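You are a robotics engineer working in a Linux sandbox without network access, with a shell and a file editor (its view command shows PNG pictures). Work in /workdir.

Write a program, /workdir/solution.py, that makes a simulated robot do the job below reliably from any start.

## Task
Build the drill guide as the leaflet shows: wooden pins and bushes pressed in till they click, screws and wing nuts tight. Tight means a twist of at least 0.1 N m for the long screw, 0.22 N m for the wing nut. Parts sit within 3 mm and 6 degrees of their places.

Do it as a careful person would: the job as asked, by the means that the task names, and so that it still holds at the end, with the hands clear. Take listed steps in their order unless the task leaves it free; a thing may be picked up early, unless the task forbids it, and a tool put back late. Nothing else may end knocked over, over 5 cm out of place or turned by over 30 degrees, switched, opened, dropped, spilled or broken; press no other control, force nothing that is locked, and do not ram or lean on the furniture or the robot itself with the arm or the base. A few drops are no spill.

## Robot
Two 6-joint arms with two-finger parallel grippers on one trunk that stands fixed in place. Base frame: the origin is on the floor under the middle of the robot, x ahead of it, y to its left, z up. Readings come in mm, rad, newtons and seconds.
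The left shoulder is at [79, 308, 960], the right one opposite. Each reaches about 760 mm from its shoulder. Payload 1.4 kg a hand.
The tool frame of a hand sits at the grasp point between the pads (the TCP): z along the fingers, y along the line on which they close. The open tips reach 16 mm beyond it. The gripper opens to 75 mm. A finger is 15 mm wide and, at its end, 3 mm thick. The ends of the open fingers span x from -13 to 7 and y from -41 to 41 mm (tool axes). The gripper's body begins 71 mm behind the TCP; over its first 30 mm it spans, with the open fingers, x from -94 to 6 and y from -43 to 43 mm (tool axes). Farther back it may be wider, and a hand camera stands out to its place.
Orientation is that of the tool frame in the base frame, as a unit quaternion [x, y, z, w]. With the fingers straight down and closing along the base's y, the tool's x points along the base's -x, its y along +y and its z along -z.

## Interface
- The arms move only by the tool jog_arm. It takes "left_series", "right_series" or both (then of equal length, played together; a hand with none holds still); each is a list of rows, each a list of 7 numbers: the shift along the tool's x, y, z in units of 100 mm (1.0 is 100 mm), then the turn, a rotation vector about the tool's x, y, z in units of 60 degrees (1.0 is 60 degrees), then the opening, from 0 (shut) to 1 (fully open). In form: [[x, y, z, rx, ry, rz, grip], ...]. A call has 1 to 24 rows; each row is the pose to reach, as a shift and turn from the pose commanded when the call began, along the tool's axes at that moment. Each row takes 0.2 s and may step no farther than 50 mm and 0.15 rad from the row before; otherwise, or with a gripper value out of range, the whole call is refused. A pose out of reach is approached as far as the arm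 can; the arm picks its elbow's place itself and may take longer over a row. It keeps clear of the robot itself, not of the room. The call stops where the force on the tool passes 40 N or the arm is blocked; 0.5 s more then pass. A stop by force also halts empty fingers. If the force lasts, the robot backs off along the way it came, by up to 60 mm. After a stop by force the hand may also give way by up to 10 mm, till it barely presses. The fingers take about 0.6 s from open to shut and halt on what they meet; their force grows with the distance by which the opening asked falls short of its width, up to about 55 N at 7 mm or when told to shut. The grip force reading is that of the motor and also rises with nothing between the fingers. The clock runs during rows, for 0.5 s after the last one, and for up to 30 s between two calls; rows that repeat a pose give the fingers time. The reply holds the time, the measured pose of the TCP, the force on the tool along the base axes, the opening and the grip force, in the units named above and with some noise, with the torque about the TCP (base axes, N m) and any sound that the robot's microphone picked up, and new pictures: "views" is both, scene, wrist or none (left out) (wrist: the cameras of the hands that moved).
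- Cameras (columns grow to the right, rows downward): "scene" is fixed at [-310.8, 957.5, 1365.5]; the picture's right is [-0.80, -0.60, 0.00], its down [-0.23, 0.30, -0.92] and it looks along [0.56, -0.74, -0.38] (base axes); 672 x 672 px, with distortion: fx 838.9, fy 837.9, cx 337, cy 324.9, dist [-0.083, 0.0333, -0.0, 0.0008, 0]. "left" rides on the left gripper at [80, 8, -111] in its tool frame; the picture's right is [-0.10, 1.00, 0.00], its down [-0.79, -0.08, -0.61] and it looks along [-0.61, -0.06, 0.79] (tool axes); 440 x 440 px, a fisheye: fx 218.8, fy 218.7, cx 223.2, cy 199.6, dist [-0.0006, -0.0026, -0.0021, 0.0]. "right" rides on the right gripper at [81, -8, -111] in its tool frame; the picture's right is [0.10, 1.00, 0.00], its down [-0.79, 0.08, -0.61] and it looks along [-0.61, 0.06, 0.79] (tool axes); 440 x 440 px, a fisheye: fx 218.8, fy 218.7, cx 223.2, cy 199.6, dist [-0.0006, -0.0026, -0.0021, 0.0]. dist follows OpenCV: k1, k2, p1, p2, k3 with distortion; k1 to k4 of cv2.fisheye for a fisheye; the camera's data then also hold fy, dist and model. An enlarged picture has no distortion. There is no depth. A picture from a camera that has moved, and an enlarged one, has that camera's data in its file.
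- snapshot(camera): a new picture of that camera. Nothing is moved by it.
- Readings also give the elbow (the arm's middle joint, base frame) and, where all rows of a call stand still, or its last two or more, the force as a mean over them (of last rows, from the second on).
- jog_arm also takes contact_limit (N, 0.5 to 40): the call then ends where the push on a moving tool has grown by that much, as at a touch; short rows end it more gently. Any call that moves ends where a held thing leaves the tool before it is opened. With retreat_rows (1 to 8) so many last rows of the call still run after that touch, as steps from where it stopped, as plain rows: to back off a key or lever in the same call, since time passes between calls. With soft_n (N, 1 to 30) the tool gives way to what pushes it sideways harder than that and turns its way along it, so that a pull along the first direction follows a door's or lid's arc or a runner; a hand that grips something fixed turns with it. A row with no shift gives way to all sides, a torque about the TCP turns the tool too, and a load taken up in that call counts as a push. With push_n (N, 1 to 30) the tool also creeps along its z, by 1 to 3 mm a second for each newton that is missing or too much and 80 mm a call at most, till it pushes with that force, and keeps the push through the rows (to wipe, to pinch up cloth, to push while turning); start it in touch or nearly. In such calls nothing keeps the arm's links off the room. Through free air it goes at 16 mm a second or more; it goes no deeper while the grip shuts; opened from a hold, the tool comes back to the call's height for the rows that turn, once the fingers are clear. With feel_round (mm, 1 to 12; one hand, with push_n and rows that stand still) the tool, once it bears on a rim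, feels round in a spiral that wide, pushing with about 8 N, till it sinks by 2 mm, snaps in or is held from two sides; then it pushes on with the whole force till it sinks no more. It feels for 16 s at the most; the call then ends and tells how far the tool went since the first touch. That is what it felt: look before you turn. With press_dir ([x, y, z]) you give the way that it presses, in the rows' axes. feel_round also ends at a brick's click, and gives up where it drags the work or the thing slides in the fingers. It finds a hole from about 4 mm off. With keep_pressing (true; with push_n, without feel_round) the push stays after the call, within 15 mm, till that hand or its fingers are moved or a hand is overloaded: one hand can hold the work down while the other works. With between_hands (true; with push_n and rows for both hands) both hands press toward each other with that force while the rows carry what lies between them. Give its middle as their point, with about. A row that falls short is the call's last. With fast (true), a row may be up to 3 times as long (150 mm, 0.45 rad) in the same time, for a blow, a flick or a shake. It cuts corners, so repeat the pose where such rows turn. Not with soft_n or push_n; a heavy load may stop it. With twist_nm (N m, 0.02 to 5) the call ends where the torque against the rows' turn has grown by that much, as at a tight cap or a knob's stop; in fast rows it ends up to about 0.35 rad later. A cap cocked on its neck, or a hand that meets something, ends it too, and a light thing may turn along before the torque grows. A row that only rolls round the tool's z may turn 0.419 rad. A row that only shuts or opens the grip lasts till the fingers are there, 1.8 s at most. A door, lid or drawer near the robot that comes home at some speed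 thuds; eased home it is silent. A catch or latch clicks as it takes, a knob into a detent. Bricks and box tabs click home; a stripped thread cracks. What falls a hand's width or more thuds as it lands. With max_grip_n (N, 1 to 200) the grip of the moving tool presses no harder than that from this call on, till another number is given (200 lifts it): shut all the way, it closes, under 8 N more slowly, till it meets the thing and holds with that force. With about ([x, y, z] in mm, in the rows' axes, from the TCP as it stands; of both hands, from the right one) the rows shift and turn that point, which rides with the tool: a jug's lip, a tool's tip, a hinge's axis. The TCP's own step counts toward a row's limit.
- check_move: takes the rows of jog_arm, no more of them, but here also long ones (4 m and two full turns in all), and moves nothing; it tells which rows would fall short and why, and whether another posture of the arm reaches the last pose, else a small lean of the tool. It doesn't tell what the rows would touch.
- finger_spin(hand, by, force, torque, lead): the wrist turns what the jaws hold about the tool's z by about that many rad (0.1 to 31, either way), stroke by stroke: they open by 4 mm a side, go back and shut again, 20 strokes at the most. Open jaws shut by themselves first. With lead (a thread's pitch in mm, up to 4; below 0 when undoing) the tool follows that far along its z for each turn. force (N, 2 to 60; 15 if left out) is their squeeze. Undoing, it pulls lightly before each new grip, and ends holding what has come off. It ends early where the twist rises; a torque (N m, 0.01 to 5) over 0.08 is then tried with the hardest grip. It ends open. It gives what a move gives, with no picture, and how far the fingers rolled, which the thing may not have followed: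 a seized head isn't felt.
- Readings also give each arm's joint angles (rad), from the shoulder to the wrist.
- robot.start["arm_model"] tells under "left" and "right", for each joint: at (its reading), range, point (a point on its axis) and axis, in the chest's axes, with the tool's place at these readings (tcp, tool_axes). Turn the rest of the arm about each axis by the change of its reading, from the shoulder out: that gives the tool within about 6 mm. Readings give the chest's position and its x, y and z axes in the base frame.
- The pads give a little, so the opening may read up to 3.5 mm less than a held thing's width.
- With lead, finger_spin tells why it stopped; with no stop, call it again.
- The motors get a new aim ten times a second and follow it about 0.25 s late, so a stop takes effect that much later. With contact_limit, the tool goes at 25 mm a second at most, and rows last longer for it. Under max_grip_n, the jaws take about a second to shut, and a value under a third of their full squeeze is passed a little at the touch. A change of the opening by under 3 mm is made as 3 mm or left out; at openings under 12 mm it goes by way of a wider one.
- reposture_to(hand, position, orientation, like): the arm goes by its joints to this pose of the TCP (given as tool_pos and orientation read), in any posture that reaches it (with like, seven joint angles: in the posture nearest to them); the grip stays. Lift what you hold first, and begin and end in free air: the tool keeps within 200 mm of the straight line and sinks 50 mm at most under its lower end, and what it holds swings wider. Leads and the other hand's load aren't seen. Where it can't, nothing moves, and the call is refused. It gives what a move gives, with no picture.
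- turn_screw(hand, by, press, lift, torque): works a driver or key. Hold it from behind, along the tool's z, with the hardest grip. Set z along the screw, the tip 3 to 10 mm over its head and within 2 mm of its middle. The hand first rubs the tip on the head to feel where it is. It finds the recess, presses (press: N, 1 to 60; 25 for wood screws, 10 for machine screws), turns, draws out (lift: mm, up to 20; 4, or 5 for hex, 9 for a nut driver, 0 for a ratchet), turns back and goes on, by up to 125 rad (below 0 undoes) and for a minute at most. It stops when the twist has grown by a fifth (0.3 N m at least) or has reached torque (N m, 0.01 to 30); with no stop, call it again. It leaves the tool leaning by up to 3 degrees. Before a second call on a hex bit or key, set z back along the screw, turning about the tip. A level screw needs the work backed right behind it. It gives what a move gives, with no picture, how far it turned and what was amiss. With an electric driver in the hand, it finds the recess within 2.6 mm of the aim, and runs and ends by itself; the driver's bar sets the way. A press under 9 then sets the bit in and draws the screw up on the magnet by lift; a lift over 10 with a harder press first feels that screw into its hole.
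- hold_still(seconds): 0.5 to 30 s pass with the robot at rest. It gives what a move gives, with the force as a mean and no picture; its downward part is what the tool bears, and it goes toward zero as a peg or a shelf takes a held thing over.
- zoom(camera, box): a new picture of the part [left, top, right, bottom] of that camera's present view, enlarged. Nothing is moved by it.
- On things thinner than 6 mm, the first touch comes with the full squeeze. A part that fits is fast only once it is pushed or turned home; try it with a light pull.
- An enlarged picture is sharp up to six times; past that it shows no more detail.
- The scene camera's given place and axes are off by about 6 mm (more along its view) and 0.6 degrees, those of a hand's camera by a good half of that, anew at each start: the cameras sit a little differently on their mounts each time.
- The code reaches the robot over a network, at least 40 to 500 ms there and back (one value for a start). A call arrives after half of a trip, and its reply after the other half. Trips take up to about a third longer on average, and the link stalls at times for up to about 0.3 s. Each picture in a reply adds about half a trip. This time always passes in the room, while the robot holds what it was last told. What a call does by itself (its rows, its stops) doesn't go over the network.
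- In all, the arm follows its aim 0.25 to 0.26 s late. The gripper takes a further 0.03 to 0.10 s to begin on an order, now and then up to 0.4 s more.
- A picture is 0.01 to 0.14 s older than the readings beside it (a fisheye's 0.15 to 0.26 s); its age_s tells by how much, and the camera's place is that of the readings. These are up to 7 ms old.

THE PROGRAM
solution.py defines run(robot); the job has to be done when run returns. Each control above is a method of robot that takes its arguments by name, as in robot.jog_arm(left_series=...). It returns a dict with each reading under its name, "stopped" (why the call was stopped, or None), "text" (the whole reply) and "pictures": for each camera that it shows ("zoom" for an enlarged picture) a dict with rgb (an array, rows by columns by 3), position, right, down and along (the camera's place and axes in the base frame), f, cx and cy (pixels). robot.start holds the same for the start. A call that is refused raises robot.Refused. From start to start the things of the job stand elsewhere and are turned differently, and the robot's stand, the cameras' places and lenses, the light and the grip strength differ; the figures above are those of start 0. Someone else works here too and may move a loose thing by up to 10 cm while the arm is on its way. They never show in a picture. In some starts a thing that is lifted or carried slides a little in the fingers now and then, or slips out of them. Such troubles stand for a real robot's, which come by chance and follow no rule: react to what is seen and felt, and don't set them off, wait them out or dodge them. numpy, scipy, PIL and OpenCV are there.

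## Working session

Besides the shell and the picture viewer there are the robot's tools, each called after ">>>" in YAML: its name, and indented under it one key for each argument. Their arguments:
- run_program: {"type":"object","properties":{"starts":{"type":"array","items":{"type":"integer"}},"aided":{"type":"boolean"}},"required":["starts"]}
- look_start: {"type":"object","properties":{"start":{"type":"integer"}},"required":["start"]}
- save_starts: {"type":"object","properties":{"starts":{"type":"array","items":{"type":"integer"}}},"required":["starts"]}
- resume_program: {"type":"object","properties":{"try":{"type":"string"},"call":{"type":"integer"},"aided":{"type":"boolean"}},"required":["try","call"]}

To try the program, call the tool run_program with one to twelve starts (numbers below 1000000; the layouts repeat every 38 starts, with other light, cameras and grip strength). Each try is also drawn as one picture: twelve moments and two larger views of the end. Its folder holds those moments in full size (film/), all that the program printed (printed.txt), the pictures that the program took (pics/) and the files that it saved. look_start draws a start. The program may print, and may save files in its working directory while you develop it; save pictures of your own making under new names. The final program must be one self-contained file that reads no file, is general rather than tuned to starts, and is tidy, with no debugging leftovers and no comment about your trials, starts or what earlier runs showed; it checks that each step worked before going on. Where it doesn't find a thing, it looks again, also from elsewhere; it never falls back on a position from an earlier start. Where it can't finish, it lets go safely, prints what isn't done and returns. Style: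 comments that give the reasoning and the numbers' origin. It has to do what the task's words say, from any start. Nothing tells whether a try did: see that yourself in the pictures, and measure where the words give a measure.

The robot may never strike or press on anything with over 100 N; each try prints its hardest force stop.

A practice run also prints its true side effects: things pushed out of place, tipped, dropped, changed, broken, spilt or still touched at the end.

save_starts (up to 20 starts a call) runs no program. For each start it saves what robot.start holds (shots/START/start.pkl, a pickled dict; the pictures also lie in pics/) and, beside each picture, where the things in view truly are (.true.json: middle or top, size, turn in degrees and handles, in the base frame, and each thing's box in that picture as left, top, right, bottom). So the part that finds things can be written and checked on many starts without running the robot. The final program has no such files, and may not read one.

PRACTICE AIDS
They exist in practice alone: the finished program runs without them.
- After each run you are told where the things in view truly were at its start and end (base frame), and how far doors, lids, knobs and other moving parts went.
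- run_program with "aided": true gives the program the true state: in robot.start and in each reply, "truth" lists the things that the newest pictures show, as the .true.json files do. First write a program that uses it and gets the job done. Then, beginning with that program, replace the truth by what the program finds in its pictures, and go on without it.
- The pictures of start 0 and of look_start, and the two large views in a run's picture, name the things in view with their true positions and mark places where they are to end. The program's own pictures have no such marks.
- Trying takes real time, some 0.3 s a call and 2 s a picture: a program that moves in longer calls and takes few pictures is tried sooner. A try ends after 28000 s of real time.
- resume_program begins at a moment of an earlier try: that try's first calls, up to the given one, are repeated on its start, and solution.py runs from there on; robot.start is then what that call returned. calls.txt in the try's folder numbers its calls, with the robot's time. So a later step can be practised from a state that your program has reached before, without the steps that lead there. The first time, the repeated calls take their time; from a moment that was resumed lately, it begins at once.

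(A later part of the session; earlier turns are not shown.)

```bash
cd /workdir && cat src/40_views.py src/45_fit.py; cat dev/rec.py; cat /tmp/t3.py; ls runs | tail -20
```

```text
# ======================================================================================
# Pictures
# ======================================================================================

def camera_pose(picture):
    axes = np.c_[picture["right"], picture["down"], picture["along"]]
    return pose(picture["position"], Rotation.from_matrix(axes).as_matrix())


def bent(lens, angle):
    return angle * (1 + sum(k * angle ** (2 * i + 2) for i, k in enumerate(lens["dist"])))


def centre_of(lens):
    """cx and cy count from the picture's corner, arrays from the middle of the first pixel."""
    return np.array([lens["cx"], lens["cy"]]) - 0.5


def project(lens, points):
    """Pixels of points given in the camera's frame."""
    if lens.get("model") == "fisheye":
        off_axis = np.maximum(np.hypot(points[:, 0], points[:, 1]), 1e-9)
        scale = bent(lens, np.arctan2(off_axis, points[:, 2])) / off_axis
    else:
        scale = 1 / np.maximum(points[:, 2], 1e-3)
    return points[:, :2] * scale[:, None] * (lens["f"], lens.get("fy", lens["f"])) + centre_of(lens)


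class View:
    """A picture of a hand camera, with the camera's true pose."""

    def __init__(self, arm, picture):
        self.arm, self.lens, self.rgb = arm, picture, picture["rgb"]
        self.q = joints_for(shifted(camera_pose(picture), -arm.foot) @ inverse(arm.mount))
        self.torques = weight_torques(self.q)
        self.opening, self.field = arm.width(), None
        self.hand = [faces_of(piece) for piece in finger_pieces(self.opening) + HAND_PIECES]
        self.update()

    def update(self):
        """Takes up the arm's present calibration."""
        self.tool = self.arm.flange(self.q, self.torques, self.arm.errors)
        self.pose = self.tool @ self.arm.eye()
        self.eye = self.pose[:3, 3]

    def pixels(self, points):
        return project(self.lens, place(inverse(self.pose), points))

    def rays(self, pixels):
        lens = self.lens
        flat = (pixels - centre_of(lens)) / (lens["f"], lens.get("fy", lens["f"]))
        radius = angle = np.linalg.norm(flat, axis=1)
        if lens.get("model") == "fisheye":
            for _ in range(3):
                angle = angle + radius - bent(lens, angle)
        else:
            angle = np.arctan(radius)
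        return np.c_[unit(flat) * np.sin(angle)[:, None], np.cos(angle)] @ self.pose[:3, :3].T

    def on_plane(self, pixels, z):
        rays = self.rays(pixels)
        return self.eye + rays * ((z - self.eye[2]) / np.minimum(rays[:, 2], -1e-3))[:, None]

    def scale(self, point):
        """Pixels per mm at a point."""
        return self.lens["f"] / np.linalg.norm(point - self.eye, axis=-1)

    def shows(self, points, margin=1.0, border=4):
        """Which points lie in the picture and are not behind the hand itself (mm of margin)."""
        pixels = self.pixels(points)
        seen = ((pixels > border) & (pixels < np.array(self.rgb.shape[1::-1]) - 1 - border)).all(1)
        seen &= unit(points - self.eye) @ self.pose[:3, 2] > 0.5  # the fisheye's rim is black
        if margin is not None:
            back = inverse(self.tool)
            seen[seen] = ~screened(place(back, points[seen]), place(back, self.eye), self.hand, -margin)
        return seen


def dark_spots(view):
    """Pixels of round dark spots: peaks of the smaller curvature of the brightness."""
    brightness = np.log(view.rgb.max(2).astype(np.float32) + 15)
    best = 0
    for size in (1.2, 1.8, 2.6, 3.8, 5.5):
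        smooth = cv2.GaussianBlur(brightness, (0, 0), size)
        xx, yy, xy = (cv2.Sobel(smooth, -1, dx, dy) / 4 for dx, dy in ((2, 0), (0, 2), (1, 1)))
        best = np.maximum(best, size ** 2 * ((xx + yy) / 2 - np.hypot((xx - yy) / 2, xy)))
    rows, columns = np.nonzero((best == cv2.dilate(best, np.ones((5, 5)))) & (best > 0.06))
    return np.c_[columns, rows].astype(float)


def find_pattern(view, spots, holes, z, least, yaw_limit=np.pi, stretch=0.15):
    """Looks for a pattern of holes on a level top at height z, before the camera is trusted.

    Pairs of spots are tried as pairs of holes; the best trials are then fitted with a
    homography's affine part, which takes up a few degrees of camera error. Returns the
    pattern's pose, the holes that were matched and their pixels, or None.
    """
    points = view.on_plane(spots, z)
    keep = (np.linalg.norm(points - view.eye, axis=1) < 2.0 * (view.eye[2] - z)) & view.shows(points, 4)
    spots, found = spots[keep], points[keep, :2] @ (1, 1j)
    model = holes[:, :2] @ (1, 1j)
    trials = []
    for i, j in itertools.combinations(range(len(model)), 2):
        if 60 < abs(model[j] - model[i]) < 170:
            ratio = (found[None] - found[:, None]) / (model[j] - model[i])
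            a, b = np.nonzero((abs(abs(ratio) - 1) < stretch) & (abs(np.angle(ratio)) <= yaw_limit))
            trials += list(found[a, None] + ratio[a, b, None] * (model - model[i]))
    if not trials:
        return None
    trials = np.array(trials)
    misses = np.array([abs(column[:, None] - found).min(1) for column in trials.T])
    best = None
    terms = np.c_[np.ones(len(model)), model, 0.02 * model.conj()]
    for guess in trials[np.argsort(-np.exp(-(misses / 4) ** 2).sum(0))[:12]]:
        for limit in (6, 4, 3):
            distance = abs(guess[:, None] - found)
            nearest, matched = distance.argmin(1), distance.min(1) < limit
            if matched.sum() < least:
                break
            answer = np.linalg.lstsq(np.vstack([terms[matched], [0, 0, 0.1]]),
                                     np.r_[found[nearest[matched]], 0], rcond=None)[0]
            guess = terms @ answer
        else:
            score = np.exp(-(distance.min(1) / 3) ** 2).sum()
            if best is None or score > best[0]:
                T = flat_pose(answer[0].real, answer[0].imag, z - holes[0, 2], np.angle(answer[1]))
                best = score, T, holes[matched, :3], spots[nearest[matched]]
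    return best and best[1:]


PLAN_X, PLAN_Y = np.arange(300, 680.0), np.arange(-575, 460.0)  # a plan has one cell per mm


def plan_view(view, z):
    """The picture redrawn from above on the level z, and how finely (px per mm) it shows each cell.

    Colours are logarithms relative to the mat's, which takes out exposure and colour cast.
    """
    coarse = block(PLAN_X[2::5], PLAN_Y[2::5], (z,))
    shape = len(PLAN_X) // 5, len(PLAN_Y) // 5

    def fine(values):
        return cv2.resize(values.reshape(*shape, -1).astype(np.float32), (len(PLAN_Y), len(PLAN_X)))

    colour = np.log(cv2.remap(view.rgb, fine(view.pixels(coarse)), None, cv2.INTER_CUBIC) + np.float32(8))
    detail = fine(view.scale(coarse) * unit(view.eye - coarse)[:, 2]) * (fine(view.shows(coarse, 3)) > 0.99)
    mat = (detail > 0.3) & (PLAN_X[:, None] > MAT_X[0]) & (PLAN_Y > MAT_Y[0]) & (PLAN_Y < MAT_Y[1])
    samples = colour[mat][::7]
    if len(samples) < 500:
        return colour, 0 * detail
    # Wood and paint are all redder than the mat, which is the greenest thing in view.
    green = samples @ (-0.75, 1, -0.25)
    return colour - np.median(samples[green > np.percentile(green, 65)], 0).astype(np.float32), detail


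def distance_plan(pieces):
    """For each cell of a plan, how far (mm) it is from lying under one of the convex pieces."""
    mask = np.zeros((len(PLAN_X), len(PLAN_Y)), np.uint8)
    for corners in pieces:
        cells = np.rint(corners[:, 1::-1] - (PLAN_Y[0], PLAN_X[0])).astype(np.int32)
        cv2.fillConvexPoly(mask, cv2.convexHull(cells), 1)
    return cv2.distanceTransform(1 - mask, cv2.DIST_L2, 5)


def read_plan(plan, points):
    cells = np.clip(np.rint(points[..., :2] - (PLAN_X[0], PLAN_Y[0])), 0, np.subtract(plan.shape, 1)).astype(int)
    return plan[cells[..., 0], cells[..., 1]]


def mosaic(views, z, known=()):
    """One plan from many pictures, each cell from those that show it best.

    The known pieces are left out. Returns the plan and which of its cells are seen at all.
    """
    total, weights = 0, 1e-9
    for view in views:
        colour, detail = plan_view(view, z)
        stretch = [(view.eye[2] - z) / np.clip(view.eye[2] - corners[:, 2:], 30, view.eye[2] - z) for corners in known]
        detail = detail * (distance_plan([view.eye + (corners - view.eye) * s for corners, s in zip(known, stretch)]) > 3)
        total, weights = total + colour * detail[..., None] ** 6, weights + detail ** 6
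    return total / weights[..., None], weights > 0.3 ** 6


# ======================================================================================
# Fitting shapes to the edges in pictures
# ======================================================================================

def edge_field(view):
    """Per pixel, the 2 x 2 tensor of the squared colour gradient, in units of the grain.

    Dividing by the local brightness makes an edge as strong in the hand's shadow as in the
    light. Hue counts more than brightness, as a shadow on the grey mat has no edge in it.
    """
    if view.field is None:
        red, green, blue = view.rgb.astype(np.float32).transpose(2, 0, 1)
        grey, size = (red + green + blue) / 3, 0.7 if view.lens.get("model") == "fisheye" else 1.2
        planes = [cv2.GaussianBlur(grey, (0, 0), size)]
        planes += [1.5 * cv2.GaussianBlur(channel - green, (0, 0), 1.3 * size) for channel in (red, blue)]
        gx, gy = (np.array([cv2.Sobel(plane, -1, *order) for plane in planes]) for order in ((1, 0), (0, 1)))
        field = np.array([(gx * gx).sum(0), (gx * gy).sum(0), (gy * gy).sum(0)])
        field /= (cv2.GaussianBlur(grey, (0, 0), 8 * size) + 25) ** 2
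        view.field = field / max(np.median((field[0] + field[2])[40:180, 60:380]), 1e-4)
    return view.field


def edge_strength(view, pixels, normals):
    """How much more the colour changes across a line than along it."""
    xx, xy, yy = (map_coordinates(plane, np.moveaxis(pixels, -1, 0)[::-1], order=1) for plane in edge_field(view))
    nx, ny = normals[..., 0], normals[..., 1]
    across = np.maximum(xx * nx * nx + 2 * xy * nx * ny + yy * ny * ny, 0)
    return np.maximum(np.sqrt(across) - 0.7 * np.sqrt(np.maximum(xx + yy - across, 0)), 0)


def credit(strength):
    """0 for grain, towards 1 for a clear edge, so that one bright edge cannot outvote the rest."""
    return strength ** 2 / (strength ** 2 + 2.5 ** 2)


def visible_edges(solid, T, view, cover=(), most=260):
    """Edge points in the solid's frame, and their normals in the picture.

    cover: (solid, pose) pairs that may stand in front. None: not even the hand does.
    """
    points, along = solid.edges(place(inverse(T), view.eye))
    keep = view.shows(place(T, points), None if cover is None else 0.6)
    for other, there in cover or ():
        back = inverse(there)
        keep &= ~screened(place(back @ T, points), place(back, view.eye), other.pieces, 0.05)
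    keep = np.nonzero(keep)[0]
    keep = keep[::len(keep) // most + 1]
    tangent = unit(view.pixels(place(T, points[keep] + 0.1 * along[keep])) - view.pixels(place(T, points[keep])))
    return points[keep], tangent[:, ::-1] * (1, -1)


def freedom(shifts=(), turns=()):
    """Ways in which a pose is uncertain: shifts (mm) and turns (rad), each as long as its spread."""
    return np.array([np.r_[v, 0, 0, 0] for v in shifts] + [np.r_[0, 0, 0, v] for v in turns])


def nearest_edges(view, pixels, normals, span):
    """For each pixel, the way along its normal to the best edge within about `span`, and its worth."""
    steps = np.linspace(-1.5, 1.5, 25) * span
    profile = edge_strength(view, pixels[:, None] + steps[:, None] * normals[:, None], normals[:, None])
    before, here, after = profile[:, :-2], profile[:, 1:-1], profile[:, 2:]
    worth = credit(here) * (here >= np.maximum(before, after)) * np.exp(-0.5 * (steps[1:-1] / span) ** 2)
    pick = np.arange(len(pixels)), worth.argmax(1)
    nudge = 0.5 * (after - before)[pick] / np.maximum((2 * here - before - after)[pick], 1e-6)
    return steps[1:-1][pick[1]] + np.clip(nudge, -1, 1) * (steps[1] - steps[0]), worth[pick]


def fit(solid, T, views, free, reach=2.0, cover=(), pivot=None):
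    """Moves a solid, within `free`, till its edges lie on those of the pictures.

    reach is how far off (mm) the edges may be at first. Returns the pose and the share of
    its visible edges that the pictures bear out.
    """
    centre = place(T, solid.middle) if pivot is None else pivot
    amounts, support = np.zeros(len(free)), 0.0

    def moved(u):
        twist = u @ free
        return shifted(swung(T, centre, twist[3:]), twist[:3])

    for width in np.geomspace(reach, min(reach, 0.35), 7):
        now = moved(amounts)
        nudged = [moved(amounts + 0.01 * step) for step in np.eye(len(free))]
        slopes, offsets, weights, worths = [], [], [], []
        for view in views:
            points, normals = visible_edges(solid, now, view, cover)
            if len(points) >= 8:
                pixels, span = view.pixels(place(now, points)), max(width * view.scale(centre), 1.2)
                offset, worth = nearest_edges(view, pixels, normals, span)
                slope = [((view.pixels(place(other, points)) - pixels) * normals).sum(1) / 0.01 for other in nudged]
                slopes.append(np.array(slope).T / span)
                offsets.append(offset / span)
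                # Neighbouring samples share their errors: a picture counts as 60 of them.
                weights.append(9 * worth * min(1, 60 / len(points)))
                worths.append(worth)
        if not slopes:
            return T, 0.0
        slope, offset, weight = np.vstack(slopes), np.concatenate(offsets), np.concatenate(weights)
        change = np.zeros(len(free))
        for _ in range(4):
            trust = weight / (1 + 6 * (offset - slope @ change) ** 2)
            change = np.linalg.solve(slope.T * trust @ slope + np.eye(len(free)), slope.T * trust @ offset - amounts)
        amounts, support = amounts + change, np.concatenate(worths).mean()
    return moved(amounts), support


def edge_maps(view, blur):
    """Edge credit for eight directions of the normal, widened by `blur` pixels."""
    xx, xy, yy = edge_field(view)
    maps = []
    for angle in np.arange(8) * np.pi / 8:
        nx, ny = np.float32(np.cos(angle)), np.float32(np.sin(angle))
        across = np.maximum(xx * nx * nx + 2 * xy * nx * ny + yy * ny * ny, 0)
        strength = np.maximum(np.sqrt(across) - np.sqrt(np.maximum(xx + yy - across, 0)), 0)
        maps.append(cv2.GaussianBlur(credit(strength), (0, 0), blur))
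    return np.array(maps)


def search(solid, guesses, views, shifts, cover=(), keep=3, most=90):
    """Scores each guessed pose at each shift by the edges under it. Returns the best, one per guess."""
    step = np.sort(np.linalg.norm(shifts - shifts[0], axis=1))[1]
    maps = [edge_maps(view, max(0.6, 0.45 * step * view.scale(place(guesses[0], solid.middle)))) for view in views]
    results = []
    for T in guesses:
        scores = np.zeros(len(shifts))
        for view, field in zip(views, maps):
            points, normals = visible_edges(solid, T, view, cover, most)
            if len(points) >= 8:
                there = place(T, points)
                pixels = view.pixels(there)
                slopes = np.array([view.pixels(there + axis) - pixels for axis in np.eye(3)])
                pixels = np.rint(pixels + np.tensordot(shifts, slopes, 1)).astype(int)
                pixels = np.clip(pixels, 0, np.array(field.shape[:0:-1]) - 1)
                bins = np.rint(np.arctan2(normals[:, 1], normals[:, 0]) * 8 / np.pi).astype(int) % 8
                scores += field[bins, pixels[..., 1], pixels[..., 0]].sum(1) / max(len(points), 30)
        results.append((scores.max() / len(views), shifted(T, shifts[scores.argmax()])))
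    return [T for _, T in sorted(results, key=lambda result: -result[0])[:keep]]


def grid(reach, step, first=X, second=Y):
    steps = np.arange(-np.ceil(reach / step), np.ceil(reach / step) + 1) * step
    return np.array([a * first + b * second for a in steps for b in steps if np.hypot(a, b) <= reach + step])


def view_grid(view, point, reach, step, rise):
    """Shifts that move a point evenly over the picture, each the likeliest one that does so.

    rise: how uncertain the point's height is, for 1 mm that its place is.
    """
    ray = unit(point - view.eye)
    across = unit(np.cross(ray, view.pose[:3, 1]) * (1, 1, 0))
    upward = unit(np.cross(across, ray))
    likeliest = upward * (1, 1, rise ** 2)
    return grid(reach, step, across, likeliest / (likeliest @ upward))


"""dev-only proxy: counts calls, keeps truth, saves state"""
import pickle,os,sys,time
import numpy as np
class Rec:
    def __init__(s,robot,n0=0):
        s.r=robot; s.start=robot.start; s.Refused=robot.Refused; s.n=n0; s.truth=list(robot.start.get('truth') or []); s.log=open('log.txt','a')
    def __getattr__(s,name):
        if name.startswith('__'): raise AttributeError(name)
        f=getattr(s.r,name)
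        def call(**kw):
            r=f(**kw); s.n+=1
            if r.get('truth'): s.truth+=r['truth']; s.last_truth=r['truth']
            h='left' if 'left_series' in kw or kw.get('hand')=='left' or kw.get('camera')=='left' else 'right'
            if name not in('snapshot','zoom'):
                opt={k:v for k,v in kw.items() if 'series' not in k}; rows=kw.get(h+'_series',[])
                extra={k:v for k,v in r.items() if not k.startswith(('left_','right_','chest')) and k not in('text','pictures','time','truth') and v is not None}
                s.log.write(f"{s.n} {name} {h[0]} n={len(rows)} {np.round(np.array(rows[-1])*[100,100,100,60,60,60,75],1).tolist() if rows else ''} {opt} -> t={r.get('time')} p={r.get(h+'_tool_pos')} F={r.get(h+'_contact_force')} T={r.get(h+'_ft_torque')} w={r.get(h+'_gripper_width')}/{r.get(h+'_grasp_force')} {extra}\n")
            else: s.log.write(f"{s.n} {name} {h[0]}\n")
            s.log.flush(); return r
        return call
    def __getstate__(s): return {'n':s.n}
    def __setstate__(s,d): s.__dict__.update(d)
def save(obj,name): pickle.dump(obj,open(name,'wb'))
import sys; sys.path.insert(0,'/workdir/dev')
from ex import *
d=unpickle('/workdir/runs/068_start1/f17d.pk'); cell=d['cell']
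t=[t for t in cell.all('wing nut') if not t.seat][0]; mid=t.middle
def go():
  for yaw in (-90,-45,0,180):
    t.pose=resting(cell,t.kind,mid,90,yaw,t,roll=18)
    for k in range(4):
        t0=time.time(); step=plan(cell,t,SEATS[18],k)
        if not step: break
        g,places,last=step; T=places.best(g.arm,g.hold,g.width+6)[1]; H=T@inverse(g.hold)
        print('   yaw',yaw,'w',g.width,'axis in tool',(g.hold@np.r_[0,0,5,1])[:3],'put lean',round(lean_of(H)),'side %.2f'%H[2,1],'%.0fs'%(time.time()-t0))
        if last: break
        t.pose=T if tilt_of(T)>40 else resting(cell,t.kind,place(T,t.solid.middle),0,np.degrees(heading(T[:3,1]))-90,t)
import cProfile,pstats
cProfile.run('go()','/tmp/prof'); pstats.Stats('/tmp/prof').sort_stats('cumtime').print_stats(14)
052_start1
053_start1
054_start1
055_start1
056_start1
057_start1
058_start1
059_start1
060_start1
061_start1
062_start1
063_start1
064_start1
065_start1
066_start1
067_start1
068_start1
069_start1
070_start1
071_start1
```

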